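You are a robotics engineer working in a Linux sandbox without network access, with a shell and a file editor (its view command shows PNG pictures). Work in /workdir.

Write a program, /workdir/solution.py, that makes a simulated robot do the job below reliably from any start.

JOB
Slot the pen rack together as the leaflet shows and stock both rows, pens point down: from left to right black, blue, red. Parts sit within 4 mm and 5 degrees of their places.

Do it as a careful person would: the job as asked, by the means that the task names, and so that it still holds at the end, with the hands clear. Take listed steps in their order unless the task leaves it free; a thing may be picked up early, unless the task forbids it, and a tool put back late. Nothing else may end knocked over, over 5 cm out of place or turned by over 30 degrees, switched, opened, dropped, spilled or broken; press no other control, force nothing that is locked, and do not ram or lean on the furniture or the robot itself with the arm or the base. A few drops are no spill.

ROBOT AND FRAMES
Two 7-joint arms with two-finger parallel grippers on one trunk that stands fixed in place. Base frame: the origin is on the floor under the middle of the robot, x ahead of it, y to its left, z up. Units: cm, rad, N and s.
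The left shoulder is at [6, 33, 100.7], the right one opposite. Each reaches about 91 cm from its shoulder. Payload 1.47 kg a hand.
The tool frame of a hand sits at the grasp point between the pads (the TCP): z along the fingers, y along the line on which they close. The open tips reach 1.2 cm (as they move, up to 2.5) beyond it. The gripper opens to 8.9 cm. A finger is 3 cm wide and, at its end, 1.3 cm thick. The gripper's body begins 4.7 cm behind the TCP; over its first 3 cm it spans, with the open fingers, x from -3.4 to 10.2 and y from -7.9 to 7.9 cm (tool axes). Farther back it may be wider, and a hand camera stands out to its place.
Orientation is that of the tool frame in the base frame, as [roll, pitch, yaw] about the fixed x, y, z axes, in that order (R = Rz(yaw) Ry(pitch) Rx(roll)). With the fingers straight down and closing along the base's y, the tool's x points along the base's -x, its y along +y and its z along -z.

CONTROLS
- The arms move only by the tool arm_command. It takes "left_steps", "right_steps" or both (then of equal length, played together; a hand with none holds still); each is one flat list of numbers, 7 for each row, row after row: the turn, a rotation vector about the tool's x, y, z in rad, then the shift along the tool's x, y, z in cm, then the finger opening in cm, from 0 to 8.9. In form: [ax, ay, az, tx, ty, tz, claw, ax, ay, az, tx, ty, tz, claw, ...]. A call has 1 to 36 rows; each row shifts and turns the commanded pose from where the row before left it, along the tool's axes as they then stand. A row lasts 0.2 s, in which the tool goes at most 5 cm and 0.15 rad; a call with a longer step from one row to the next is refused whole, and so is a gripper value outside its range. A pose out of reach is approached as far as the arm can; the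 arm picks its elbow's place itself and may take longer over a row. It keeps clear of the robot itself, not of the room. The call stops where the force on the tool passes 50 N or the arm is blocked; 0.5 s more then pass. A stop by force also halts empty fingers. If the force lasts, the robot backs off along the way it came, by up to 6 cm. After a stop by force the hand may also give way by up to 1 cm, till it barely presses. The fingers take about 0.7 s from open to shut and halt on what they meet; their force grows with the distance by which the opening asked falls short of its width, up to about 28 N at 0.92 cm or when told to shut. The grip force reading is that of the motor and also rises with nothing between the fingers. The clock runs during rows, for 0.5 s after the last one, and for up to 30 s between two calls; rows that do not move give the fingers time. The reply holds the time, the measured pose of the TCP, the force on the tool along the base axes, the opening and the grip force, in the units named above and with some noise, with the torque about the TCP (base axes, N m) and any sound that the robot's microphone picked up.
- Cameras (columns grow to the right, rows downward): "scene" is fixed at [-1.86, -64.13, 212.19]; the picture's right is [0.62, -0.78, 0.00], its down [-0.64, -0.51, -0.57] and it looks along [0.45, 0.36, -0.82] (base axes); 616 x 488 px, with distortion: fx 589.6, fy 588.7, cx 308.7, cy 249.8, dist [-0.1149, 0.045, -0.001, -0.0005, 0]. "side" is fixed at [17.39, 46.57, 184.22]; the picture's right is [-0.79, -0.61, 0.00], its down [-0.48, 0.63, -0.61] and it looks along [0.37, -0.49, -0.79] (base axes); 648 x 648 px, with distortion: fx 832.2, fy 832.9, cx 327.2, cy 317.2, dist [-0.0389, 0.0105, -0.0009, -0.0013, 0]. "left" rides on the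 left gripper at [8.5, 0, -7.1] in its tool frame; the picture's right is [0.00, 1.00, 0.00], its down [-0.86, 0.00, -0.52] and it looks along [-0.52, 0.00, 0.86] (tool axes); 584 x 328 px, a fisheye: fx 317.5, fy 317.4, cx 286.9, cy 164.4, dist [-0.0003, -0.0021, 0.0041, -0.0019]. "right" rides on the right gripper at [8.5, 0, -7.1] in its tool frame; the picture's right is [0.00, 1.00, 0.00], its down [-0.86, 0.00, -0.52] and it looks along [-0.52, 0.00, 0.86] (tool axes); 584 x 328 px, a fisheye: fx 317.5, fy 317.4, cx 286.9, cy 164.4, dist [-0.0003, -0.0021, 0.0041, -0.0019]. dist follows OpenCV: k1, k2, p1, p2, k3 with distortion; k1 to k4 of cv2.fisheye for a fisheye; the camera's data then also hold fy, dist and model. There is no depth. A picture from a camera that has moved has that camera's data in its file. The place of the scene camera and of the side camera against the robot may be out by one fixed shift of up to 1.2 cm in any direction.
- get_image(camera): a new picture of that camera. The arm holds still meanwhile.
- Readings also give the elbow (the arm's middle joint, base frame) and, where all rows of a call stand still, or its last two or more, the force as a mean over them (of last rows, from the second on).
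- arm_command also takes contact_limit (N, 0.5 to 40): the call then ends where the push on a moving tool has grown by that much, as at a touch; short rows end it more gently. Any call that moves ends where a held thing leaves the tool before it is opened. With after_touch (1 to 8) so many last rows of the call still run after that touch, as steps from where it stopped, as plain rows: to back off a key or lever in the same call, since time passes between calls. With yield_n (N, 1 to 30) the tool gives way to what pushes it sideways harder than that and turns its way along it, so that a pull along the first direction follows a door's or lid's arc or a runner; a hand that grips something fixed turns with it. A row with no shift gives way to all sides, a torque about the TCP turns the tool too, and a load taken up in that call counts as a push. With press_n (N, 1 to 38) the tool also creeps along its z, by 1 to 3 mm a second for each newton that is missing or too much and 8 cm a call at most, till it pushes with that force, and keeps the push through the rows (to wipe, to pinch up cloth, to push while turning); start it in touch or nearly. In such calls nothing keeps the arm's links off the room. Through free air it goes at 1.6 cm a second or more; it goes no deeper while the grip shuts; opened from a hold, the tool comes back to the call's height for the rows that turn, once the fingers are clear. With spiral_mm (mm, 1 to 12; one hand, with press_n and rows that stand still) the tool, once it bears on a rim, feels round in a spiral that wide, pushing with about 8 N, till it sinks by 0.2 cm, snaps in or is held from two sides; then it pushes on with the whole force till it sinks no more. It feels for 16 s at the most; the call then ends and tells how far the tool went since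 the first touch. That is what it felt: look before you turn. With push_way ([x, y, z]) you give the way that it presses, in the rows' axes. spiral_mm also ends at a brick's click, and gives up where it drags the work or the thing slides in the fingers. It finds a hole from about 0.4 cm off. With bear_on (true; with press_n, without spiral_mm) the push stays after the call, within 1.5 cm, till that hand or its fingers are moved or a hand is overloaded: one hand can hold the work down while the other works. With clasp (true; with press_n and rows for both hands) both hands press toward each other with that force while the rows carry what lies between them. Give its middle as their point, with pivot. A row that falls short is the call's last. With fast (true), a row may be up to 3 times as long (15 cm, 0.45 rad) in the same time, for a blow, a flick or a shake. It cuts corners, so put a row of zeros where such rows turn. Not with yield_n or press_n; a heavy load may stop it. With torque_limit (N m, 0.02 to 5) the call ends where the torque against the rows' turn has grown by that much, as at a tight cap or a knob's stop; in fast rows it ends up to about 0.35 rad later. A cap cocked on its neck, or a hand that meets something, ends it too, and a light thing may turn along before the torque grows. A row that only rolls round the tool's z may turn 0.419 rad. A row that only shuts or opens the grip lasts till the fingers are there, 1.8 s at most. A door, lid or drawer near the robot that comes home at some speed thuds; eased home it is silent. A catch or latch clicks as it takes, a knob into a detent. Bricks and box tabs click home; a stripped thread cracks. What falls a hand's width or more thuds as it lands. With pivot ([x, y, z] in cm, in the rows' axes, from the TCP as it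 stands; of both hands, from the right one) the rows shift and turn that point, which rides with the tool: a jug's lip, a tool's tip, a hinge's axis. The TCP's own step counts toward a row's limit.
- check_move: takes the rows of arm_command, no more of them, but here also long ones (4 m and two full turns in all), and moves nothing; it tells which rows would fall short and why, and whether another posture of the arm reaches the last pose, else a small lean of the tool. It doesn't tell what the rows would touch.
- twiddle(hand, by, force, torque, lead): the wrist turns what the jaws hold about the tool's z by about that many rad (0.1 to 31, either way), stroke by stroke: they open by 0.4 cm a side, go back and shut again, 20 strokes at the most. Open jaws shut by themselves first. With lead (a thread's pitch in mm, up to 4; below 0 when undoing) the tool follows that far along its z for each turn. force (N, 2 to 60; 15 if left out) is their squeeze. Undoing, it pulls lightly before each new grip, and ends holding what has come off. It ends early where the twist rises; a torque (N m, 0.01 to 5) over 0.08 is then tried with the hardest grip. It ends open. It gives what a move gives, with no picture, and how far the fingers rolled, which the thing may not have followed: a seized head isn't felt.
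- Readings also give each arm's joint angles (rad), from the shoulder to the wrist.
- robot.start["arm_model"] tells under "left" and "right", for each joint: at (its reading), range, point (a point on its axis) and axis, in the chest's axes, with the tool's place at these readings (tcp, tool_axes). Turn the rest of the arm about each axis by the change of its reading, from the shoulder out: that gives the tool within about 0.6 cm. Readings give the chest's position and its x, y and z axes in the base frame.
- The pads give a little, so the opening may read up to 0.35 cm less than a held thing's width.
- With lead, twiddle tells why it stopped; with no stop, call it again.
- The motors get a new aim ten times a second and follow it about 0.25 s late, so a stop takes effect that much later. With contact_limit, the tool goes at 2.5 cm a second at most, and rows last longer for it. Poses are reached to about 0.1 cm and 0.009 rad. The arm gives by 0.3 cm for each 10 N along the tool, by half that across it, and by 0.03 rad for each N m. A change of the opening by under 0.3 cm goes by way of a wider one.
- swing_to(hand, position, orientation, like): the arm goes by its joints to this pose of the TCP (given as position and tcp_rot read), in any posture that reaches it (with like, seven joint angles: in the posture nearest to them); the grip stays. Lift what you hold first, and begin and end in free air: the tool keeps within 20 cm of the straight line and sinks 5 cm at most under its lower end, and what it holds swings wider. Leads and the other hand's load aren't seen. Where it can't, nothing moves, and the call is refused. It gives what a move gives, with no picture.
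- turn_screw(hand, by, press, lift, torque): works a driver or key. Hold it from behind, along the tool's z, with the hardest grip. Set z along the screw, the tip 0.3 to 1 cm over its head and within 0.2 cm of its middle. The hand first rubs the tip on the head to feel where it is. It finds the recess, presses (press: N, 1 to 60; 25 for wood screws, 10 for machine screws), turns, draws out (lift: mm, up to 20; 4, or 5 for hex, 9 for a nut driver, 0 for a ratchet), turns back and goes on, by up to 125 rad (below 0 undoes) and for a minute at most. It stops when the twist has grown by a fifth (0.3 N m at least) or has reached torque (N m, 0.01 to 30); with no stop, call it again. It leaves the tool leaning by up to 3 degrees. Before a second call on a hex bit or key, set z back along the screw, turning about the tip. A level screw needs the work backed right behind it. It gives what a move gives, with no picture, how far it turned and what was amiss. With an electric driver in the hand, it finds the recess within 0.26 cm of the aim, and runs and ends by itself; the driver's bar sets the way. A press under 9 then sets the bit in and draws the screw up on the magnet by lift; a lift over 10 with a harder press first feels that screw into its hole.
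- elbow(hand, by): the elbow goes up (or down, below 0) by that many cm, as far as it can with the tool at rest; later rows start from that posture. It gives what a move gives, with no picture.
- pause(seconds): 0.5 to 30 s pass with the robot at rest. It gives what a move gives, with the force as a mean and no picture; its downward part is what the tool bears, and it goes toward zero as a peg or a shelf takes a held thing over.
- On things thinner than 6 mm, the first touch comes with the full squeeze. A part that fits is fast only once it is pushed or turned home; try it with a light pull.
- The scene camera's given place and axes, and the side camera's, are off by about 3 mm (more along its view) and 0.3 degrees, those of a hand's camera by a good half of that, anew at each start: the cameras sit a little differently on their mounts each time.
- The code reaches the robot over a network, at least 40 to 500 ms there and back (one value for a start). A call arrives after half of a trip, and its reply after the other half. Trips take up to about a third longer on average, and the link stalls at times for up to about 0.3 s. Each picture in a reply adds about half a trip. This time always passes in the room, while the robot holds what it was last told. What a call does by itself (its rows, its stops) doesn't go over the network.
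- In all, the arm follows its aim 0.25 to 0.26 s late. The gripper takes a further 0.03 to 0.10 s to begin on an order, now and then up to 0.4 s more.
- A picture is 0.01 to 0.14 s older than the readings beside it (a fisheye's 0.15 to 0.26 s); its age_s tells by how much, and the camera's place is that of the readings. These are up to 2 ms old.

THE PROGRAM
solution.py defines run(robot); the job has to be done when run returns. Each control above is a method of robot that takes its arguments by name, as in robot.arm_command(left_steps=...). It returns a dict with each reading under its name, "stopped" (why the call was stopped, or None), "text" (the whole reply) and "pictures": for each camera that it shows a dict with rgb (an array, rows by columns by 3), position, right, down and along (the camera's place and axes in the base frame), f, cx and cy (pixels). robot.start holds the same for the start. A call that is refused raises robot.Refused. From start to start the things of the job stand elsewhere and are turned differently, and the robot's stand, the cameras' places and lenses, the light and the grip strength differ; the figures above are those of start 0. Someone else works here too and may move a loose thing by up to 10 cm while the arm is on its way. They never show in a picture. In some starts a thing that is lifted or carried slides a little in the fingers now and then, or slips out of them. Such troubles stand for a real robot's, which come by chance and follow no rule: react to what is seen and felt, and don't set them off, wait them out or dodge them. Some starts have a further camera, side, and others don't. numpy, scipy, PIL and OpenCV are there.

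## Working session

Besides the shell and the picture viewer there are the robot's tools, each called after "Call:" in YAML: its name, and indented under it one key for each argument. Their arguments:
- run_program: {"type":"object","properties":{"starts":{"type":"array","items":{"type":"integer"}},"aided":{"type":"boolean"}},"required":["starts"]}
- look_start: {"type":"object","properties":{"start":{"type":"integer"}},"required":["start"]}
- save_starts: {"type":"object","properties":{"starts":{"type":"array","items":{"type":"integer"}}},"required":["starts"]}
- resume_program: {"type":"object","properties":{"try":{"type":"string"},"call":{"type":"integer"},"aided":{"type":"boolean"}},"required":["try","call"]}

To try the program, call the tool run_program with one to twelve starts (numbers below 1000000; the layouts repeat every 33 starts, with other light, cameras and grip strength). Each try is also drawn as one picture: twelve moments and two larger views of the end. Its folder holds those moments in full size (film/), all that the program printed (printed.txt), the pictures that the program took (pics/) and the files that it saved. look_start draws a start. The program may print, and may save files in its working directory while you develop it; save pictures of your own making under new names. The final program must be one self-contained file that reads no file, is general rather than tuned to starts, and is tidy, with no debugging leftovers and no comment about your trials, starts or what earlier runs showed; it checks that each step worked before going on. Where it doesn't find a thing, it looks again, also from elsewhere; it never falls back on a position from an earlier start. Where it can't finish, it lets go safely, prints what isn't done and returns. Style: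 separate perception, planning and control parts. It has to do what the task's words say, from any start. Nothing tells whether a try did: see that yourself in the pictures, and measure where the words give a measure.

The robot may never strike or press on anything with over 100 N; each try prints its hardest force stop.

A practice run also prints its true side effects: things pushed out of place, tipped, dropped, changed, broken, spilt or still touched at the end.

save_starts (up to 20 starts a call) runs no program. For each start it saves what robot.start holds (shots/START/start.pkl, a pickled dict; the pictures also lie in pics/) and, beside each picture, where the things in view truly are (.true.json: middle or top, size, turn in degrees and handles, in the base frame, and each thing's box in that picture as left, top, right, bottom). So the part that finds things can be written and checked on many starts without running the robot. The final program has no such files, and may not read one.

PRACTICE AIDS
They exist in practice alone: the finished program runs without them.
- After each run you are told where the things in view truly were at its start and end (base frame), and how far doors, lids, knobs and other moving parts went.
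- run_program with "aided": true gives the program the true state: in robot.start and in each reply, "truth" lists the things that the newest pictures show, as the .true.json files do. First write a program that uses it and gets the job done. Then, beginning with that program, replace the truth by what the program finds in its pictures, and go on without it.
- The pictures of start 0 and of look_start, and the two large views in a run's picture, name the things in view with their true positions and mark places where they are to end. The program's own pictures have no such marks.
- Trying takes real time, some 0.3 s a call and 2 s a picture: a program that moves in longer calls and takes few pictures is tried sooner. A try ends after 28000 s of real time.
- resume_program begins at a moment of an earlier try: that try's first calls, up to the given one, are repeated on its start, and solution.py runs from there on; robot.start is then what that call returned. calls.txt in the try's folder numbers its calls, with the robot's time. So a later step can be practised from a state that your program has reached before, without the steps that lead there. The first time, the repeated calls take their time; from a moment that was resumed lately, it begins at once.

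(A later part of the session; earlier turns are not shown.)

```bash
cd /workdir && cat src/00_head.py src/10_geometry.py src/20_shapes.py
```

```text
"""Assemble the slot-together pen rack and stock it with pens.

Lengths are in cm, forces in N and angles in degrees unless a name says otherwise.
Poses are 4 x 4 matrices in the robot's base frame.
"""

import contextlib
import functools
import itertools
import math

import cv2
import numpy as np
from scipy.ndimage import distance_transform_edt, gaussian_filter, maximum_filter
from scipy.sparse.csgraph import dijkstra
from scipy.spatial.transform import Rotation


class Trouble(Exception):
    """A step did not work; the message says what was seen or felt."""


class Blocked(Trouble):
    """An arm has no way to where it should go; nothing has moved."""


# ======================================================================
# Geometry
# ======================================================================

X, Y, Z = np.eye(3)
RANDOM = np.random.default_rng(0)


def unit(v):
    v = np.asarray(v, float)
    return v / np.maximum(np.linalg.norm(v, axis=-1, keepdims=True), 1e-12)


def turn(vector):
    """Rotation matrix of a rotation vector."""
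    angle = math.sqrt(vector[0] ** 2 + vector[1] ** 2 + vector[2] ** 2)
    if angle < 1e-12:
        return np.eye(3)
    x, y, z = vector[0] / angle, vector[1] / angle, vector[2] / angle
    k = np.array([[0, -z, y], [z, 0, -x], [-y, x, 0]])
    return np.eye(3) + math.sin(angle) * k + (1 - math.cos(angle)) * k @ k


def turn_vector(rotation):
    """Rotation vector of a rotation matrix."""
    skew = np.array([rotation[2, 1] - rotation[1, 2], rotation[0, 2] - rotation[2, 0],
                     rotation[1, 0] - rotation[0, 1]]) / 2
    sine, cosine = math.sqrt(skew @ skew), (np.trace(rotation) - 1) / 2
    if cosine < -0.99:
        return Rotation.from_matrix(rotation).as_rotvec()
    return skew if sine < 1e-9 else skew * math.atan2(sine, cosine) / sine


def pose(rotation=None, position=(0, 0, 0)):
    result = np.eye(4)
    if rotation is not None:
        result[:3, :3] = rotation
    result[:3, 3] = position
    return result


def shift(x=0.0, y=0.0, z=0.0):
    return pose(None, (x, y, z))


def spin(axis, degrees):
    return pose(turn(np.asarray(axis, float) * math.radians(degrees)))


def inverse(frame):
    return pose(frame[:3, :3].T, -frame[:3, :3].T @ frame[:3, 3])


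def squared(frame):
    """The frame with its rounding errors taken out."""
    left, _, right = np.linalg.svd(frame[:3, :3])
    return pose(left @ right, frame[:3, 3])


def moved(frame, offset):
    """The frame shifted along the base axes."""
    return pose(frame[:3, :3], frame[:3, 3] + offset)


def apply(frame, points):
    return np.asarray(points, float) @ frame[:3, :3].T + frame[:3, 3]


def as_frame(twist):
    """Small motion [shift, rotation vector] as a frame."""
    return pose(turn(twist[3:]), twist[:3])


def as_twist(frame):
    return np.concatenate([frame[:3, 3], turn_vector(frame[:3, :3])])


def line(a, b, step, degrees):
    """Poses along the straight way from a to b, both included, at most a step and an angle apart."""
    twist = as_twist(inverse(a) @ b)
    count = max(1, math.ceil(max(np.linalg.norm(twist[:3]) / step, math.degrees(np.linalg.norm(twist[3:])) / degrees)))
    shares = np.linspace(0, 1, count + 1)[:, None]
    rotations = Rotation.from_rotvec(shares * twist[3:]).as_matrix()
    return a @ frames_from(rotations[..., 0], rotations[..., 2], shares * twist[:3])


def gap_between(a, b):
    """Distance in cm and angle in degrees between two poses."""
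    twist = as_twist(inverse(a) @ b)
    return np.array([np.linalg.norm(twist[:3]), math.degrees(np.linalg.norm(twist[3:]))])


def angles_between(first, second):
    """Angles in degrees between each of a stack of poses and each of another."""
    return np.degrees(np.arccos(np.clip((np.einsum("aij,bij->ab", first[:, :3, :3], second[:, :3, :3]) - 1) / 2, -1, 1)))


def heading(vector):
    return math.degrees(math.atan2(vector[1], vector[0]))


def slant(vector):
    """Angle in degrees between a direction and straight up."""
    return math.degrees(math.acos(np.clip(unit(vector)[2], -1, 1)))


def wrap(degrees):
    return (degrees + 180) % 360 - 180


def hand_pose(position, azimuth, tilt=0.0, roll=0.0):
    """Tool pose with the fingers down and the camera side toward the azimuth.

    Tilt swings the fingers toward the camera side, roll swings them along the closing line.
    """
    return shift(*position) @ spin(Z, azimuth) @ spin(X, 180) @ spin(Y, tilt) @ spin(X, roll)


class Boxes:
    """A set of oriented boxes, for hiding edges and for clearance checks."""

    def __init__(self, frames=(), halves=()):
        self.frames = np.reshape(np.array(frames, float), (-1, 4, 4))
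        self.halves = np.reshape(np.array(halves, float), (-1, 3))

    @classmethod
    def spanning(cls, *spans):
        """Axis-aligned boxes, each given as (x0, x1, y0, y1, z0, z1)."""
        spans = np.reshape(np.array(spans, float), (-1, 3, 2))
        return cls([shift(*middle) for middle in spans.mean(2)], abs(spans[..., 1] - spans[..., 0]) / 2)

    @classmethod
    def joined(cls, sets):
        sets = [cls()] + list(sets)
        return cls(np.concatenate([s.frames for s in sets]), np.concatenate([s.halves for s in sets]))

    def placed(self, frame):
        return Boxes(frame @ self.frames, self.halves)

    @property
    def middle(self):
        return np.average(self.frames[:, :3, 3], 0, self.halves.prod(1))

    @property
    def lowest(self):
        return (self.frames[:, 2, 3] - (abs(self.frames[:, 2, :3]) * self.halves).sum(1)).min()

    def local(self, points):
        """Points in each box's axes: boxes by points by 3."""
        return (points[None] - self.frames[:, None, :3, 3]) @ self.frames[:, :3, :3]

    def holds(self, points):
        """Which points lie in a box."""
        return (abs(self.local(points)) <= self.halves[:, None]).all(2).any(0)

    def hides(self, points, eye, slack=0.04):
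        """Which points have a box between them and the eye."""
        if not len(self.frames) or not len(points):
            return np.zeros(len(points), bool)
        start, end = self.local(points), self.local(eye[None])
        halves = self.halves[:, None] - slack
        outside = (abs(end) > halves).any(2)
        way = end - start
        way[abs(way) < 1e-9] = 1e-9
        low, high = (-halves - start) / way, (halves - start) / way
        enter, leave = np.minimum(low, high).max(2), np.maximum(low, high).min(2)
        return ((enter < leave) & (leave > 0) & (enter < 1) & outside).any(0)

    def distances(self, eye, rays):
        """How far each ray from the eye goes before it meets a box; boxes around the eye do not count."""
        result = np.full(rays.shape[:-1], np.inf)
        for frame, half, start in zip(self.frames, self.halves, self.local(eye[None])[:, 0]):
            near = rays @ (frame[:3, 3] - eye) > math.sqrt(start @ start - half @ half) if start @ start > half @ half else result > 0
            way = rays[near] @ frame[:3, :3] + 1e-12
            enter, leave = ((-half * np.sign(way) - start) / way).max(1), ((half * np.sign(way) - start) / way).min(1)
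            result[near] = np.minimum(result[near], np.where((enter < leave) & (enter > 0), enter, np.inf))
        return result

    def grown(self, margin):
        return Boxes(self.frames, self.halves + margin)

    def swept(self, way):
        """The boxes widened to cover a shift."""
        frames = self.frames.copy()
        frames[:, :3, 3] += way / 2
        return Boxes(frames, self.halves + abs(way @ self.frames[:, :3, :3]) / 2)

    def gaps(self, frames, halves, cap=3.5):
        """For boxes given as frames (..., 4, 4) and halves (..., 3): the room to this set, up to cap."""
        shape = frames.shape[:-2]
        frames, halves = frames.reshape(-1, 4, 4), np.broadcast_to(halves, shape + (3,)).reshape(-1, 3)
        result, back = np.full(len(frames), cap), self.frames[:, :3, :3].transpose(0, 2, 1)
        reach = np.linalg.norm(halves, axis=1) + cap
        for first in range(0, len(frames), 400):
            centres = back @ frames[first:first + 400, :3, 3].T - back @ self.frames[:, :3, 3:]
            excess = np.maximum(abs(centres) - self.halves[..., None], 0)
            mine, near = np.nonzero((excess * excess).sum(1) < reach[first:first + 400] ** 2)
            rotations = np.ascontiguousarray((back[mine] @ frames[first + near, :3, :3]).transpose(1, 2, 0))
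            np.minimum.at(result, first + near, separation(rotations, centres[mine, :, near].T, self.halves[mine].T, halves[first + near].T))
        return result.reshape(shape)


def separation(r, t, a, b):
    """Widest gap along a separating axis between pairs of boxes; below 0 they overlap.

    The second box is turned by r and shifted by t against the first, a and b are their halves, and the last axis counts the pairs.
    """
    size, t, a, b = abs(r), np.ascontiguousarray(t)[:, None], np.ascontiguousarray(a)[:, None], np.ascontiguousarray(b)[None]
    faces_a = abs(t) - a - (size * b).sum(1, keepdims=True)
    faces_b = abs((r * t).sum(0, keepdims=True)) - b - (size * a).sum(0, keepdims=True)
    i, j = [1, 2, 0], [2, 0, 1]
    edges = (abs(t[j] * r[i] - t[i] * r[j]) - a[i] * size[j] - a[j] * size[i]
             - b[:, i] * size[:, j] - b[:, j] * size[:, i] - 1e-4) / np.sqrt(1.0001 - r * r)
    return np.maximum(np.maximum(faces_a.max((0, 1)), faces_b.max((0, 1))), edges.max((0, 1)))


def frames_from(x_axes, z_axes, positions):
    """A stack of poses from stacks of axes and positions."""
    frames = np.zeros((len(positions), 4, 4))
    frames[:, :3] = np.stack([x_axes, np.cross(z_axes, x_axes), z_axes, positions], -1)
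    frames[:, 3, 3] = 1
    return frames


def dot(a, b):
    return (a * b).sum(-1, keepdims=True)


# ======================================================================
# The things: their shapes, and where they belong in the rack
# ======================================================================

class Shape:
    """A rigid thing in its own axes: boxes that fill it and samples along its edges.

    Each sample has the direction of its edge, the normals of the broad and of the narrow face
    that meet there, and the way across the narrow face to the edge on its other side.
    """

    def __init__(self, colour, *spans, spacing=0.45):
        self.colour, self.boxes, self.spacing = colour, Boxes.spanning(*spans), spacing
        self.middle = self.boxes.middle if spans else np.zeros(3)
        self.points, self.along, self.broad, self.narrow, self.across = (np.zeros((0, 3)) for _ in range(5))

    def add_edge(self, a, b, broad, narrow, depth):
        a, b = np.array(a, float), np.array(b, float)
        length = np.linalg.norm(b - a)
        if length < 0.3:
            return
        end = min(0.25, length / 2)
        count = int((length - 2 * end) / self.spacing) + 1
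        spots = np.linspace(end, length - end, count) if count > 1 else np.array([length / 2])
        direction = (b - a) / length
        self.points = np.vstack([self.points, a + spots[:, None] * direction])
        for name, value in (("along", direction), ("broad", broad), ("narrow", narrow),
                            ("across", -depth * np.asarray(broad))):
            setattr(self, name, np.vstack([getattr(self, name), np.tile(value, (count, 1))]))

    def add_rim(self, corners, normal, depth, hole=False):
        """A closed outline on a broad face; its walls reach depth behind that face."""
        corners = np.array(corners, float)
        following = np.roll(corners, -1, 0)
        sense = np.sign(np.cross(corners, following).sum(0) @ normal) * (-1 if hole else 1)
        for a, b in zip(corners, following):
            self.add_edge(a, b, normal, sense * np.cross(unit(b - a), normal), depth)

    def add_block(self, x0, x1, y0, y1, z0, z1):
        """Top rim and upright edges of a block."""
        corners = [(x0, y0, z1), (x1, y0, z1), (x1, y1, z1), (x0, y1, z1)]
        self.add_rim(corners, Z, z1 - z0)
        for x, y, _ in corners:
            self.add_edge((x, y, z0), (x, y, z1), X * np.sign(2 * x - x0 - x1), Y * np.sign(2 * y - y0 - y1), x1 - x0)

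    def add_sheet(self, corners, normal, holes=()):
        """Both rims of a flat part and of its holes, and its sharp corners; these are given in its middle plane."""
        corners = np.array(corners, float)
        for side in (normal, -normal):
            self.add_rim(corners + side * SHEET / 2, side, SHEET)
            for hole in holes:
                self.add_rim(np.array(hole) + side * SHEET / 2, side, SHEET, hole=True)
        legs = np.roll(corners, -1, 0) - corners
        axis = normal * np.sign(np.cross(corners, legs).sum(0) @ normal)
        for corner, before, after in zip(corners, np.roll(legs, 1, 0), legs):
            if np.cross(unit(before), unit(after)) @ axis > 0.9:
                self.add_edge(corner - normal * SHEET / 2, corner + normal * SHEET / 2, np.cross(unit(before), axis),
                              np.cross(unit(after), axis), np.linalg.norm(after))

    def edges(self, eye):
        """Edge samples turned to the eye: points, directions, ways inward, whether they are contours,
        and the way across the narrow face where that face shows."""
        ray = eye - self.points
        broad, narrow = dot(self.broad, ray)[:, 0] > 0, dot(self.narrow, ray)[:, 0] > 0
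        shown = broad | narrow
        return [values[shown] for values in (self.points, self.along, -self.broad - self.narrow, broad != narrow,
                                             self.across * narrow[:, None])]


class RoundShape:
    """A turned thing along its z axis, given as (height, radius) pairs, with heights where its colour changes."""

    colour = "any"

    def __init__(self, profile, bands, *spans):
        heights, radii = np.array(profile, float).T
        self.boxes = Boxes.spanning(*spans)
        self.middle = self.boxes.middle
        self.heights = np.arange(heights[0] + 0.3, heights[-1] - 0.2, 0.3)
        self.radii = np.interp(self.heights, heights, radii)
        self.arcs = np.array([(*band, angle) for band in bands for angle in (-0.35, 0, 0.35)]
                             + [(*profile[-1], angle) for angle in np.linspace(1.7, 2 * math.pi - 1.7, 7)])

    def edges(self, eye):
        near = unit([eye[0], eye[1], 0])
        side = np.cross(Z, near)
        flanks = [self.heights[:, None] * Z + sign * self.radii[:, None] * side for sign in (1, -1)]
        height, radius, angle = self.arcs.T[..., None]
        points = np.vstack(flanks + [height * Z + radius * (np.cos(angle) * near + np.sin(angle) * side)])
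        along = np.vstack([np.tile(Z, (2 * len(self.heights), 1)), np.cos(angle) * side - np.sin(angle) * near])
        return points, along, points * [-1, -1, 0], np.ones(len(points), bool), np.zeros_like(points)


def centred(x, y, length, width, z):
    return [(x + sx * length / 2, y + sy * width / 2, z) for sx, sy in ((-1, -1), (1, -1), (1, 1), (-1, 1))]


SHEET = 0.5                                  # thickness of all flat parts
SLAB_TOP, STEP_TOP, GROOVE_FLOOR = 2.0, 5.4, 0.6
GROOVE_Y, GROOVE_LENGTH = 6.61, 13.02
SIDE_LENGTH, SIDE_HEIGHT = 12.9, 12.4
ROW_X = (-3.95, 1.65)                        # front row, back row
SHOULDER_Z = (5.38, 8.8)                     # where the plates rest on a side panel
TAB_LENGTH, TAB_HEIGHT = 1.6, 1.0
COLUMN_Y = (3.6, 0.0, -3.6)                  # left to right, seen from the front
HOLE, POCKET_DEPTH = 1.46, 1.0
RISER_X, FORK_X, FORK_FLOOR, NOTCH_DEPTH = 3.93, 5.04, 10.24, 2.0
PLATE_WIDTH, PLATE_LENGTH = 3.8, 16.6
HEADER_LENGTH, HEADER_HEIGHT = 17.6, 12.5
PEN_LENGTH = 14.2
COLOURS = ("black", "blue", "red")


def base_shape():
    slab, step = (-7.55, 7.55, -8.5, 8.5, 0, SLAB_TOP), (-0.54, 3.83, -5.8, 5.8, SLAB_TOP, STEP_TOP)
    shape = Shape("white", slab, step)
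    shape.add_block(*slab)
    shape.add_block(*step)
    for y in (GROOVE_Y, -GROOVE_Y):
        shape.add_rim(centred(0, y, GROOVE_LENGTH, 0.62, SLAB_TOP), Z, SLAB_TOP - GROOVE_FLOOR, hole=True)
    for (x, z), y in itertools.product(zip(ROW_X, (SLAB_TOP, STEP_TOP)), COLUMN_Y):
        shape.add_rim(centred(x, y, HOLE, HOLE, z), Z, POCKET_DEPTH, hole=True)
    return shape


def side_shape():
    """Origin in the middle of the bottom edge, x toward the fork."""
    end, half, (low, high), top = SIDE_LENGTH / 2, SHEET / 2, SHOULDER_Z, SIDE_HEIGHT
    riser, near, far = RISER_X, FORK_X - 0.3, FORK_X + 0.3
    tabs = [(x - TAB_LENGTH / 2, x + TAB_LENGTH / 2, z, z + TAB_HEIGHT) for x, z in zip(ROW_X, SHOULDER_Z)]
    pieces = [(-end, end, 0, low), (-0.85, end, low, high), (riser, end, high, FORK_FLOOR),
              (riser, near, FORK_FLOOR, top), (far, end, FORK_FLOOR, top)] + tabs
    shape = Shape("white", *[(x0, x1, -half, half, z0, z1) for x0, x1, z0, z1 in pieces], spacing=0.35)

    def over(x0, x1, z0, z1):
        return [(x0, z0), (x0, z1 - 0.2), (x0 + 0.2, z1), (x1 - 0.2, z1), (x1, z1 - 0.2), (x1, z0)]

    fork = [(near - 0.13, top), (near, top - 0.13), (near, FORK_FLOOR), (far, FORK_FLOOR), (far, top - 0.13), (far + 0.13, top)]
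    outline = ([(-end, 0), (-end, low)] + over(*tabs[0]) + [(-1.66, low), (-0.83, high)] + over(*tabs[1])
               + [(riser, high), (riser, top)] + fork + [(end, top), (end, 0)])
    shape.add_sheet([(x, 0, z) for x, z in outline], Y)
    return shape


def plate_shape():
    """Origin in the very middle, y along its length."""
    x, y, z = PLATE_WIDTH / 2, PLATE_LENGTH / 2, SHEET / 2
    shape = Shape("white", (-x, x, -y, y, -z, z), spacing=0.35)
    holes = [centred(0, at, HOLE, HOLE, 0) for at in COLUMN_Y] + [centred(0, at, 1.72, 0.62, 0) for at in (GROOVE_Y, -GROOVE_Y)]
    shape.add_sheet(centred(0, 0, PLATE_WIDTH, PLATE_LENGTH, 0), Z, holes)
    return shape


def header_shape():
    """Origin in the middle of the bottom edge, x toward its back."""
    end, top, half = HEADER_LENGTH / 2, HEADER_HEIGHT, SHEET / 2
    shape = Shape("white", (-half, half, -end, end, 0, top))
    inner, outer = GROOVE_Y - 0.32, GROOVE_Y + 0.32
    left = [(inner, 0), (inner, NOTCH_DEPTH), (outer, NOTCH_DEPTH), (outer, 0), (end, 0),
            (end, top - 0.7), (end - 0.25, top - 0.25), (end - 0.7, top)]
    shape.add_sheet([(0, y, z) for y, z in left + [(-y, z) for y, z in reversed(left)]], X)
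    return shape


def block_shape(depth, width, height):
    span = (-depth / 2, depth / 2, -width / 2, width / 2, 0, height)
    shape = Shape("wood", span)
    shape.add_block(*span)
    return shape


BASE, SIDE, PLATE, HEADER = base_shape(), side_shape(), plate_shape(), header_shape()
HOLDER, PEN_BLOCK = block_shape(12.5, 20.0, 2.0), block_shape(9.0, 12.5, 5.0)
PEN = RoundShape([(0, 0.1), (1.55, 0.45), (2.0, 0.5), (12.9, 0.51), (13.05, 0.3), (PEN_LENGTH, 0.3)],
                 [(1.55, 0.45), (5.05, 0.5), (7.82, 0.5), (13.05, 0.3)],
                 (-0.55, 0.55, -0.55, 0.55, 0, 13.05), (-0.3, 0.3, -0.3, 0.3, 13.05, PEN_LENGTH))
LEAFLET = Shape("white")                     # origin in the middle of its front foot, x toward its back
LEAFLET.boxes = Boxes([spin(Y, 25) @ shift(1, 0, 15)], [(1.5, 21.5, 15.5)])
SPINS = {SIDE: [0], HEADER: [0], PLATE: [0, 180], PEN: range(0, 360, 15)}      # turns about z that leave a part the same


def aligned(shape, frame, target):
    """Of the poses that leave a part as it is, the one nearest to the target."""
    return min((frame @ spin(Z, angle) for angle in SPINS[shape]), key=lambda option: gap_between(option, target)[1])


def misfit(shape, frame, target):
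    """A part's pose in the axes of the target, as a shift in cm and a turn in degrees."""
    error = as_twist(inverse(target) @ aligned(shape, frame, target))
    return error[:3], np.degrees(error[3:]) * [1, 1, shape is not PEN]


def sits(shape, frame, target):
    """Whether a part is all the way down at a place in a stand; a pen has play in its hole."""
    offset, angles = misfit(shape, frame, target)
    return (abs(offset) < ((0.9, 0.9, 0.6) if shape is PEN else (0.4, 0.6, 0.35))).all() and max(abs(angles)) < (12 if shape is PEN else 5)


class Seat:
    """A part's place in the axes of the base, whose x runs from its front to its back.

    Ends are the points of the part that must find their openings, and guides the seats of the parts that have
    these openings (None for the base). Over its place, the part reaches them at the height entry,
    and is clear of the rack at the height clear.
    """

    def __init__(self, name, shape, frame, ends, guides, entry, clear=None, colour=None):
        self.name, self.shape, self.frame, self.ends, self.guides = name, shape, frame, np.array(ends, float), guides
        self.entry, self.clear, self.colour = entry, clear or entry, colour
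        self.hover, self.kind = self.clear + 1.2, (shape, colour)


def rack_steps():
    """The seats, step by step as in the leaflet."""
    corners, slots = np.outer((1, -1), SIDE_LENGTH / 2 * X), np.outer((1, -1), GROOVE_Y * Y)
    sides = [Seat(f"{name} side panel", SIDE, shift(0, y, GROOVE_FLOOR), corners, [None, None], SLAB_TOP - GROOVE_FLOOR)
             for name, y in (("left", GROOVE_Y), ("right", -GROOVE_Y))]
    plates = [Seat(f"{name} hole plate", PLATE, shift(x, 0, GROOVE_FLOOR + z + SHEET / 2), slots - SHEET / 2 * Z, sides, TAB_HEIGHT)
              for name, x, z in zip(("front", "back"), ROW_X, SHOULDER_Z)]
    header = Seat("header", HEADER, shift(FORK_X, 0, GROOVE_FLOOR + FORK_FLOOR - NOTCH_DEPTH), slots, sides,
                  NOTCH_DEPTH, NOTCH_DEPTH + SIDE_HEIGHT - FORK_FLOOR)
    pens = [Seat(f"{colour} pen of the {name} row", PEN, shift(x, y, floor), [(0, 0, 0)], [plate],
                 plate.frame[2, 3] + SHEET / 2 - floor, colour=colour)
            for name, x, floor, plate in (("back", ROW_X[1], STEP_TOP - POCKET_DEPTH, plates[1]),
                                          ("front", ROW_X[0], SLAB_TOP - POCKET_DEPTH, plates[0]))
            for colour, y in zip(COLOURS, COLUMN_Y)]
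    return [sides, plates, [header], pens[:3], pens[3:]]


STEPS = rack_steps()
SEATS = [seat for step in STEPS for seat in step]

# Places in the axes of the panel holder and of the pen block.
HOLDER_SLOTS = [shift(x, 0, 0.6) for x in (-4.5, 0.0, 4.5)]
SLOT_TURNS = {SIDE: (90, -90), HEADER: (0, 180)}
BLOCK_HOLES = [shift(x, y, 0.6) for x in (-2.4, 2.4) for y in (4.2, 0.0, -4.2)]
HOLDER_ROOM = Boxes.spanning(*[(x - 0.4, x + 0.4 + lean, -end, end, 2, 13)
                               for x, end, lean in ((-4.5, 6.6, 0), (0, 6.6, 0), (4.5, 8.9, 0.7))])
BLOCK_ROOM = Boxes.joined(PEN.boxes.placed(hole) for hole in BLOCK_HOLES)
REST_HEIGHT = 1.2
```

```bash
cd /workdir && cat src/30_vision.py src/35_find.py
```

```text
# ======================================================================
# Perception: pictures and model fitting
# ======================================================================

LABELS = {"table": 0, "white": 1, "wood": 2}
PIXEL_NOISE = 0.5                            # of one edge sample, allowing for errors that neighbours share
FAINTEST = 6.0                               # the weakest change of colour across a pixel that counts as an edge
SHAPE_NOISE = 0.02                           # how far a real edge may lie from that of its shape
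MOUNT_SPREAD = np.array([0.2, 0.2, 0.3, 0.003, 0.003, 0.003])


def camera_pose(picture):
    return squared(pose(np.column_stack([picture["right"], picture["down"], picture["along"]]), picture["position"]))


class Camera:
    """A lens, and how the camera has been found to sit against its given pose."""

    def __init__(self, picture):
        self.focal = np.array([picture["f"], picture.get("fy", picture["f"])])
        self.centre = np.array([picture["cx"], picture["cy"]])
        self.size = np.array(np.shape(picture["rgb"])[1::-1])
        self.fisheye = picture.get("model") == "fisheye"
        self.dist = np.concatenate([np.ravel(picture.get("dist", [])), np.zeros(5)])
        self.error, self.gains = np.eye(4), None

    def develop(self, rgb):
        """A picture smoothed, and scaled so that the brightest things in the camera's first one are white."""
        image = cv2.GaussianBlur(np.asarray(rgb, np.float32), (0, 0), 0.6)
        if self.gains is None:
            darkest = image.min(2)
            self.gains = 200 / image[darkest >= np.percentile(darkest, 98)].mean(0)
        return image * self.gains

    def project(self, local):
        x, y, z, k = local[..., 0], local[..., 1], local[..., 2], self.dist
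        if self.fisheye:
            radius = np.hypot(x, y) + 1e-12
            angle = np.minimum(np.arctan2(radius, z), 1.4)
            a2 = angle * angle
            scale = angle * (1 + a2 * (k[0] + a2 * (k[1] + a2 * (k[2] + a2 * k[3])))) / radius
            u, v = x * scale, y * scale
        else:
            x, y = x / np.maximum(z, 1e-3), y / np.maximum(z, 1e-3)
            r2 = np.minimum(x * x + y * y, 1.0)
            scale = 1 + r2 * (k[0] + r2 * (k[1] + r2 * k[4]))
            u = x * scale + 2 * k[2] * x * y + k[3] * (r2 + 2 * x * x)
            v = y * scale + k[2] * (r2 + 2 * y * y) + 2 * k[3] * x * y
        return np.stack([u, v], -1) * self.focal + self.centre

    def rays(self):
        """The direction in which each pixel looks."""
        pixels = np.stack(np.meshgrid(*map(np.arange, self.size)), -1)
        spread = (pixels - self.centre) / self.focal
        for _ in range(3):
            angle = np.linalg.norm(spread, axis=2, keepdims=True)
            rays = np.dstack([spread * np.sinc(angle / math.pi), np.cos(angle)])
            spread += (pixels - self.project(rays)) / self.focal
        return rays


class View:
    """A camera at one place, with the robot's parts that block its sight, and the picture if one was taken."""

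    def __init__(self, camera, given, blocked, rgb=None):
        self.camera, self.given, self.blocked = camera, given, blocked
        self.image = None if rgb is None else camera.develop(rgb)

    @property
    def pose(self):
        return self.given @ self.camera.error

    def project(self, points):
        frame = self.pose
        return self.camera.project((points - frame[:3, 3]) @ frame[:3, :3])

    def sees(self, points, others):
        """Which points lie in the picture with nothing before them."""
        pixels = self.project(points)
        result = ((pixels >= 4) & (pixels <= self.camera.size - 5)).all(-1)
        result[result] = ~Boxes.joined([others, self.blocked]).hides(points[result], self.pose[:3, 3])
        return result

    def colours(self, pixels):
        """Colours at pixel positions given in an array of shape (n, m, 2)."""
        return cv2.remap(self.image, pixels.astype(np.float32), None, cv2.INTER_LINEAR, borderMode=cv2.BORDER_REPLICATE)


def label(colours):
    """How much each colour looks like the green table, a white part or wood, from 0 to 1."""
    red, green, blue = np.moveaxis(np.log(colours + 4), -1, 0)
    greenish = np.clip((green - (red + blue) / 2 - 0.05) / 0.08, 0, 1)
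    warm, cold = np.clip((red - blue - 0.25) / 0.2, 0, 1), np.clip((blue - red - 0.3) / 0.2, 0, 1)
    bright = np.clip((colours[..., 1] - 45) / 30, 0, 1)
    brown = np.clip((red - green - 0.04) / 0.08, 0, 1) * (red - blue > 0.12)
    wood = np.maximum(warm, brown) * (red - green < 0.75) * np.clip((colours[..., 0] - 25) / 20, 0, 1)
    return np.stack([greenish * (1 - warm) * (1 - cold), (1 - greenish) * (1 - warm) * (1 - cold) * bright, wood], -1)


def tinted(colours, name):
    """Which colours pass for white or for one of the pens' colours."""
    if name == "white":
        return label(colours)[..., LABELS["white"]]
    red, green, blue = np.moveaxis(colours + 8, -1, 0)
    reddish, bluish = red > 1.75 * green, blue > 1.3 * np.maximum(red, green)
    return {"red": reddish, "blue": bluish & ~reddish, "black": (colours.max(-1) < 57) & ~reddish & ~bluish}[name]


class Outline:
    """The edge samples of a thing that one view can measure, and where the picture really has them.

    Samples that only just peep out from behind something else are left out.
    """

    def __init__(self, view, shape, frame, others, stride=1):
        self.view, self.colour, others = view, shape.colour, others.grown(0.12)
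        eye = apply(inverse(frame), view.pose[:3, 3])
        points, along, inward, contour, across = (values[::stride] for values in shape.edges(eye))
        hiding = Boxes.joined([others, shape.boxes.placed(frame)]) if isinstance(shape, Shape) else others
        seen = view.sees(apply(frame, points), hiding)
        points, along, inward, contour, across = (values[seen] for values in (points, along, inward, contour, across))
        pixels, ahead, within, beside = view.project(apply(frame, points + np.stack([0 * along, 0.1 * along, 0.1 * inward, across])))
        tangent = unit(ahead - pixels)
        normal = tangent[:, ::-1] * [1, -1]
        normal *= np.where(dot(within - pixels, normal) > 0, -1, 1)      # out of the thing
        width = abs(dot(beside - pixels, normal))[:, 0]
        blurred = (width > 0.6) & (width < 4)           # two edges too close to tell apart
        keep = (contour | ~blurred) & (np.linalg.norm(ahead - pixels, axis=1) > 0.25)
        self.points, self.pixels, self.tangent, self.normal = points[keep], pixels[keep], tangent[keep], normal[keep]
        zoom = view.camera.focal[0] / np.linalg.norm(eye - points, axis=1)
        self.weight = (np.where(blurred, 0.15, np.where(contour, 1.0, 0.6)) / (PIXEL_NOISE ** 2 + (SHAPE_NOISE * zoom) ** 2))[keep]
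        self.leeway = np.maximum(np.where(blurred, 1.6, 0.9), 2.5 * SHAPE_NOISE * zoom)[keep]
        self.contour, self.found = contour[keep], np.ones(len(self.points), bool)

    def plausible(self, profile):
        """Along each sample's line of colours: where an edge would have the thing on its inner side."""
        if self.colour == "wood":
            redness = np.log((profile[..., 0] + 4) / (profile[..., 1] + 4))
            inner, outer = redness[:, :-10], redness[:, 10:]
            return np.where(self.contour[:, None], (inner - outer > 0.08) & (inner > -0.08), np.minimum(inner, outer) > 0.05)
        table, white, wood = np.moveaxis(label(profile), -1, 0)
        own, foreign = (white, table + wood + (profile.max(2) < 30)) if self.colour == "white" else (1 - table, 0 * table)
        return ((own[:, 10:] - own[:, :-10]) * self.contour[:, None] < 0.4) & (foreign[:, :-10] < 0.9)

    def search(self, reach):
        """Move each sample to the best edge of its direction within reach pixels."""
        if not len(self.points):
            return self
        steps = np.arange(-reach - 1.5, reach + 1.51, 0.25)
        line = self.pixels[:, None] + steps[:, None] * self.normal[:, None]
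        before, middle, after = (self.view.colours(line + k * self.tangent[:, None]) for k in (-1, 0, 1))
        profile = (before + middle + after) / 3
        strength = np.linalg.norm(profile[:, 6:-2] - profile[:, 2:-6], axis=2)
        crosswise = np.linalg.norm(after - before, axis=2)[:, 5:-5] / 2
        inner, steps = strength[:, 1:-1], steps[4:-4]
        peak = (inner >= strength[:, 2:]) & (inner > strength[:, :-2]) & (inner > np.maximum(FAINTEST, 1.8 * crosswise))
        merit = np.where(peak & self.plausible(profile), np.sqrt(inner) * np.exp(-1.1 * (steps[1:-1] / reach) ** 2), 0)
        rough = steps[merit.argmax(1) + 1]
        mass = np.exp(-0.5 * (steps - rough[:, None]) ** 2) * strength ** 2
        fine = (mass * steps).sum(1) / np.maximum(mass.sum(1), 1e-9)
        self.pixels = self.pixels + (rough + np.clip(1.5 * (fine - rough), -0.4, 0.4))[:, None] * self.normal
        self.found = merit.max(1) > 0
        return self

    def linearise(self, frame):
        """World points, their misses in pixels across the edge, and how these change as the points shift."""
        world = apply(frame, self.points)
        pixels = self.view.project(world + np.vstack([np.zeros(3), 0.01 * np.eye(3)])[:, None])
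        return world, dot(pixels[0] - self.pixels, self.normal)[:, 0], dot(pixels[1:] - pixels[0], self.normal)[..., 0].T / 0.01


class Group:
    """Shapes that move as one, each with its pose in the axes of the group."""

    def __init__(self, members):
        self.members = members
        self.boxes = Boxes.joined(shape.boxes.placed(offset) for shape, offset in members)


def outlines_of(view, shape, frame, others):
    """The outline of a shape, or the outlines of a group's members in the axes of the group."""
    if not isinstance(shape, Group):
        return [Outline(view, shape, frame, others)]
    filled, outlines = [member.boxes.placed(frame @ offset) for member, offset in shape.members], []
    for index, (member, offset) in enumerate(shape.members):
        outlines.append(Outline(view, member, frame @ offset, Boxes.joined([others] + filled[:index] + filled[index + 1:])))
        outlines[-1].points = apply(offset, outlines[-1].points)
    return outlines


def twist_slopes(world, slopes, axes):
    """Slopes against a small motion of the points in the given axes."""
    local = slopes @ axes[:3, :3]
    return np.hstack([local, np.cross(apply(inverse(axes), world), local)])


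class Fit:
    """The pose at which the edges of a shape, or of a group, best meet those in the pictures.

    The pose may leave the guess by about the spread: shifts in cm and turns in rad, in the given axes.
    Cameras listed as free have their mounts corrected along with it.
    """

    def __init__(self, shape, guess, views, spread, others=Boxes(), axes=None, reaches=(6, 3, 2), start=None, free=()):
        axes = guess if axes is None else axes
        prior = np.concatenate([spread] + [MOUNT_SPREAD] * len(free)) ** -2.0
        state = np.concatenate([np.zeros(6) if start is None else start] + [as_twist(camera.error) for camera in free])
        self.frame = axes @ as_frame(state[:6]) @ inverse(axes) @ guess
        for reach in reaches:
            outlines = [outline.search(reach) for view in views for outline in outlines_of(view, shape, self.frame, others)]
            for scale in (reach / 2, reach / 4, max(0.4, reach / 6)):
                self.information, pull, self.misses = np.diag(prior), prior * state, []
                for outline in outlines:
                    world, misses, slopes = outline.linearise(self.frame)
                    rows = np.hstack([twist_slopes(world, slopes, axes @ as_frame(state[:6]))]
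                                     + [-twist_slopes(world, slopes, outline.view.pose) * (camera is outline.view.camera)
                                        for camera in free])
                    weights = outline.weight * outline.found / (1 + (misses / scale) ** 2)
                    self.information = self.information + rows.T @ (rows * weights[:, None])
                    pull = pull + rows.T @ (weights * misses)
                    self.misses.append(misses)
                state = state - np.linalg.solve(self.information, pull)
                self.frame = axes @ as_frame(state[:6]) @ inverse(axes) @ guess
                for index, camera in enumerate(free, 1):
                    camera.error = as_frame(state[6 * index:6 * index + 6])
        self.frame, self.outlines = squared(self.frame), outlines
        self.counts = np.array([len(outline.points) for outline in outlines])
        self.hits = np.array([(outline.found & (abs(misses) < outline.leeway)).sum() for outline, misses in zip(outlines, self.misses)])
        self.support = self.hits.sum() / (self.counts.sum() + 5.0)
        self.evidence = self.hits.sum() - 0.45 * self.counts.sum()


def best_of(fits):
    return max(fits, key=lambda fit: fit.evidence, default=None)


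def search_fit(shape, guess, views, spread, others, axes=None, enough=0.8, first=None):
    """A fit from the guess or from a first offset to it; where that is poor, the best of those from around the guess."""
    best = Fit(shape, guess, views, spread, others, axes, start=first)
    loose = spread * (spread > [0.22, 0.22, 0.22, 0.025, 0.025, 0.025])
    for start in (sign * step for step in np.diag(loose) if step.any() for sign in (1, -1)):
        if best.support < enough:
            best = best_of([best, Fit(shape, guess, views, spread, others, axes, reaches=(9, 5, 3, 2), start=start)])
    return best
# ======================================================================
# Perception: finding the things on the table
# ======================================================================

TABLE_Z = 74.0
WORK_AREA = ((42.0, 108.0), (-56.0, 64.0))
CELL = 0.5
SEEN = 0.45                                  # share of a thing's edges that must show for it to count as there
HARDLY_SEEN = 0.3                            # below this, even a part that is known to have gone home counts as absent
CLEARLY_SEEN = 0.7                           # the same for a lying plate, which half matches itself one hole further on

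# How far a guess of a pose may be out: shifts in cm and turns in rad.
STANDING = np.array([1.0, 1.0, 0.03, 0.002, 0.002, 0.12])        # a thing on the table
UNMOVED = np.array([0.15, 0.15, 0.03, 0.002, 0.002, 0.015])      # the same, if nobody has touched it
IN_HAND = {SIDE: np.array([0.4, 0.04, 0.4, 0.006, 0.1, 0.006]), HEADER: np.array([0.4, 0.04, 0.4, 0.006, 0.1, 0.006]),
           PLATE: np.array([0.2, 0.04, 0.2, 0.012, 0.1, 0.012]), PEN: np.array([0.3, 0.1, 0.4, 0.01, 0.1, 0.01])}      # tool's axes
LOOSELY_HELD = np.array([0.5, 0.15, 0.5, 0.05, 0.2, 0.04])       # the same in a makeshift grasp
STORED = {SIDE: np.array([0.15, 0.15, 0.05, 0.05, 0.004, 0.015]), HEADER: np.array([0.15, 0.2, 0.05, 0.004, 0.05, 0.015]),
          PEN: np.array([0.2, 0.2, 0.1, 0.04, 0.04, 1e-4])}
SEATED = {SIDE: np.array([0.06, 0.07, 0.05, 0.05, 0.004, 0.008]), HEADER: np.array([0.1, 0.35, 0.06, 0.006, 0.03, 0.01]),
          PLATE: np.array([0.12, 0.35, 0.06, 0.006, 0.015, 0.012]), PEN: np.array([0.2, 0.2, 0.1, 0.05, 0.05, 1e-4])}
LINKED = np.array([1, 1, 1, 0.2, 1, 1])                          # the share of that left to a side panel under a plate
LEANING = {SIDE: np.eye(6)[3], HEADER: np.eye(6)[4]}             # the turn by which a panel leans in its slot
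UNSEATED = np.array([0, 0, 0.25, 0.01, 0.01, 0])                 # more, where a part may not have gone home


def plan_grid(height):
    xs, ys = (np.arange(low, high, CELL) for low, high in WORK_AREA)
    return np.stack(np.meshgrid(xs, ys, [height], indexing="ij"), -1)[:, :, 0]


def plan_maps(views, colour, height, others):
    """Two maps of the level plane at a height: how much it looks like the colour, and whether it does in all views."""
    grid = plan_grid(height)
    total, count, always = np.zeros(grid.shape[:2]), np.zeros(grid.shape[:2]), np.ones(grid.shape[:2])
    for view in views:
        seen = view.sees(grid.reshape(-1, 3), others).reshape(grid.shape[:2])
        labels = label(view.colours(view.project(grid)))
        total += seen * (labels[..., LABELS[colour]] - labels[..., LABELS["table"]] * (colour != "table"))
        count += seen
        always = np.where(seen, np.minimum(always, labels[..., LABELS[colour]]), always)
    return (total / np.maximum(count, 1)).astype(np.float32), np.where(count > 0, always, 0.2).astype(np.float32)


def spot(views, others, colour, depth, width, height, count, yaws=range(-90, 90, 4), open_back=False):
    """Likely places, best first, of a level rectangle of one colour with something else around it."""
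    grid, (alike, always) = plan_grid(height), plan_maps(views, colour, height, others)
    span = int((math.hypot(depth, width) / 2 + 2.5) / CELL)
    offsets = np.stack(np.meshgrid(*[np.arange(-span, span + 1) * CELL] * 2, [0], indexing="ij"), -1)[:, :, 0]
    scores = []
    for yaw in yaws:
        local = offsets @ spin(Z, yaw)[:3, :3]
        outside = np.maximum(abs(local[..., 0]) - depth / 2, abs(local[..., 1]) - width / 2)
        inside = np.clip(0.5 - outside / CELL, 0, 1).astype(np.float32)
        ring = ((outside > 0.3) & (outside < 1.8) & ~(open_back & (local[..., 0] > depth / 2))).astype(np.float32)
        scores.append(cv2.filter2D(alike, -1, inside / inside.sum()) - 1.5 * cv2.filter2D(always, -1, ring / ring.sum()))
    best, which, places = np.max(scores, 0), np.argmax(scores, 0), []
    while len(places) < count and best.max() > 0.15:
        at = np.unravel_index(best.argmax(), best.shape)
        places.append(shift(grid[at][0], grid[at][1], TABLE_Z) @ spin(Z, yaws[which[at]]))
        best[np.linalg.norm(grid - grid[at], axis=2) < 3.0] = -np.inf
    return places


def upright(frame, height=TABLE_Z):
    return shift(frame[0, 3], frame[1, 3], height) @ spin(Z, heading(frame[:3, 0]))


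def find_stand(shape, sought, unknown, views, others):
    """The base, the panel holder or the pen block, sought alone or as a group; things not yet known may fill some room in it."""
    depth, width, height = 2 * shape.boxes.halves[0]
    guesses = spot(views, others, shape.colour, depth, width, TABLE_Z + height, 2)
    guesses = [guess @ spin(Z, yaw) for guess in guesses for yaw in range(0, 360, 90 if shape is BASE else 360)]
    return best_of(Fit(sought, guess, views, STANDING, Boxes.joined([others, unknown.placed(guess)]), reaches=(8, 4, 2.5, 2))
                   for guess in guesses)


def find_plates(views, others):
    """Fits of a hole plate lying level on its rest or on the table, best first, each at another place."""
    fits = [Fit(PLATE, moved(guess, (height + SHEET / 2) * Z), views, STANDING, others, reaches=(7, 4, 2.5, 2))
            for height in (REST_HEIGHT, 0.0) for guess in spot(views, others, "white", PLATE_WIDTH, PLATE_LENGTH, TABLE_Z + height + SHEET, 6)]
    return distinct(fits, 3.0)


def find_leaflet(views, others):
    """Rough pose of the leaflet, from the pale strip where it meets the table."""
    places = spot(views, others, "white", 4.0, 42.0, TABLE_Z, 1, range(-46, 47, 2), open_back=True)
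    return places[0] @ shift(-2.0, 0, 0) if places else None


def distinct(fits, distance):
    kept = []
    for fit in sorted(fits, key=lambda fit: -fit.support):
        if all(gap_between(fit.frame, other.frame)[0] > distance for other in kept):
            kept.append(fit)
    return kept


def find_panels(holder, views, others):
    """For each slot of the holder: the shape, the place in the holder and the fit of the panel that suits it best."""
    found = [None] * len(HOLDER_SLOTS)
    for _ in range(2):
        for index, slot in enumerate(HOLDER_SLOTS):
            hiding = Boxes.joined([others] + [entry[0].boxes.placed(entry[2].frame) for at, entry in enumerate(found)
                                              if entry and at != index and entry[2].support > SEEN])
            options = [(shape, slot @ spin(Z, yaw)) for shape, yaw in ((SIDE, 90), (SIDE, -90), (HEADER, 0))]
            found[index] = max(((shape, place, Fit(shape, holder @ place, views, STORED[shape], hiding, start=lean * LEANING[shape]))
                                for shape, place in options for lean in (-0.05, 0.0, 0.05)), key=lambda entry: entry[2].evidence)
    return found


def fit_slid(fit, shape, guess, views, spread, others, pinch):
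    """A poor fit of a held thing, or a clearly better one for the thing slid down or swivelled between the pads."""
    down, wider = -unit(pinch[2, :3] * [1, 0, 1]), spread * [3, 2, 3, 2, 2, 2]
    starts = [np.concatenate([far * down, angle * Y]) for far in np.arange(0, 3.6, 0.7) for angle in (0, 0.14, -0.14, 0.3, -0.3)]
    best = best_of(Fit(shape, guess, views, wider, others, pinch, reaches=(9, 5, 3, 2), start=start) for start in starts)
    return best if best.evidence > fit.evidence + 5 + 0.08 * fit.counts.sum() else fit


def print_faces_front(header, views, others):
    """Whether the blue band shows on the front of the header (1), on its back (-1) or is not seen (0)."""
    votes = 0.0
    for side in (-1, 1):
        band = apply(header, [(side * 0.3, y, z) for y in np.arange(-7.5, 7.6, 0.5) for z in (10.0, 10.6, 11.2)])
        for view in views:
            seen = view.sees(band, Boxes.joined([others, HEADER.boxes.placed(header)]))
            if seen.any():
                red, _, blue = view.colours(view.project(band[seen])[None])[0].T
                votes -= side * ((blue > 1.4 * red).sum() - 0.15 * seen.sum())
    return int(np.sign(votes)) if abs(votes) > 5 else 0


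def pen_colour(pen, views, others):
    """Colour of the barrel of a pen at this pose, or None if no pen shows there."""
    barrel = apply(pen, np.arange(8.0, 12.1, 0.2)[:, None] * Z)
    votes = np.zeros(len(COLOURS) + 1)
    for view in views:
        broadside = np.linalg.norm(np.cross(unit(view.pose[:3, 3] - barrel[-1]), pen[:3, 2]))
        seen = view.sees(barrel, others) & (broadside > 0.2)
        if seen.any():
            counts = [tinted(view.colours(view.project(barrel[seen])[None]), colour).sum() for colour in COLOURS]
            votes += broadside * np.array(counts + [(seen.sum() - sum(counts)) / 2])
    return (*COLOURS, None)[votes.argmax()] if votes.sum() >= 2 else None
```

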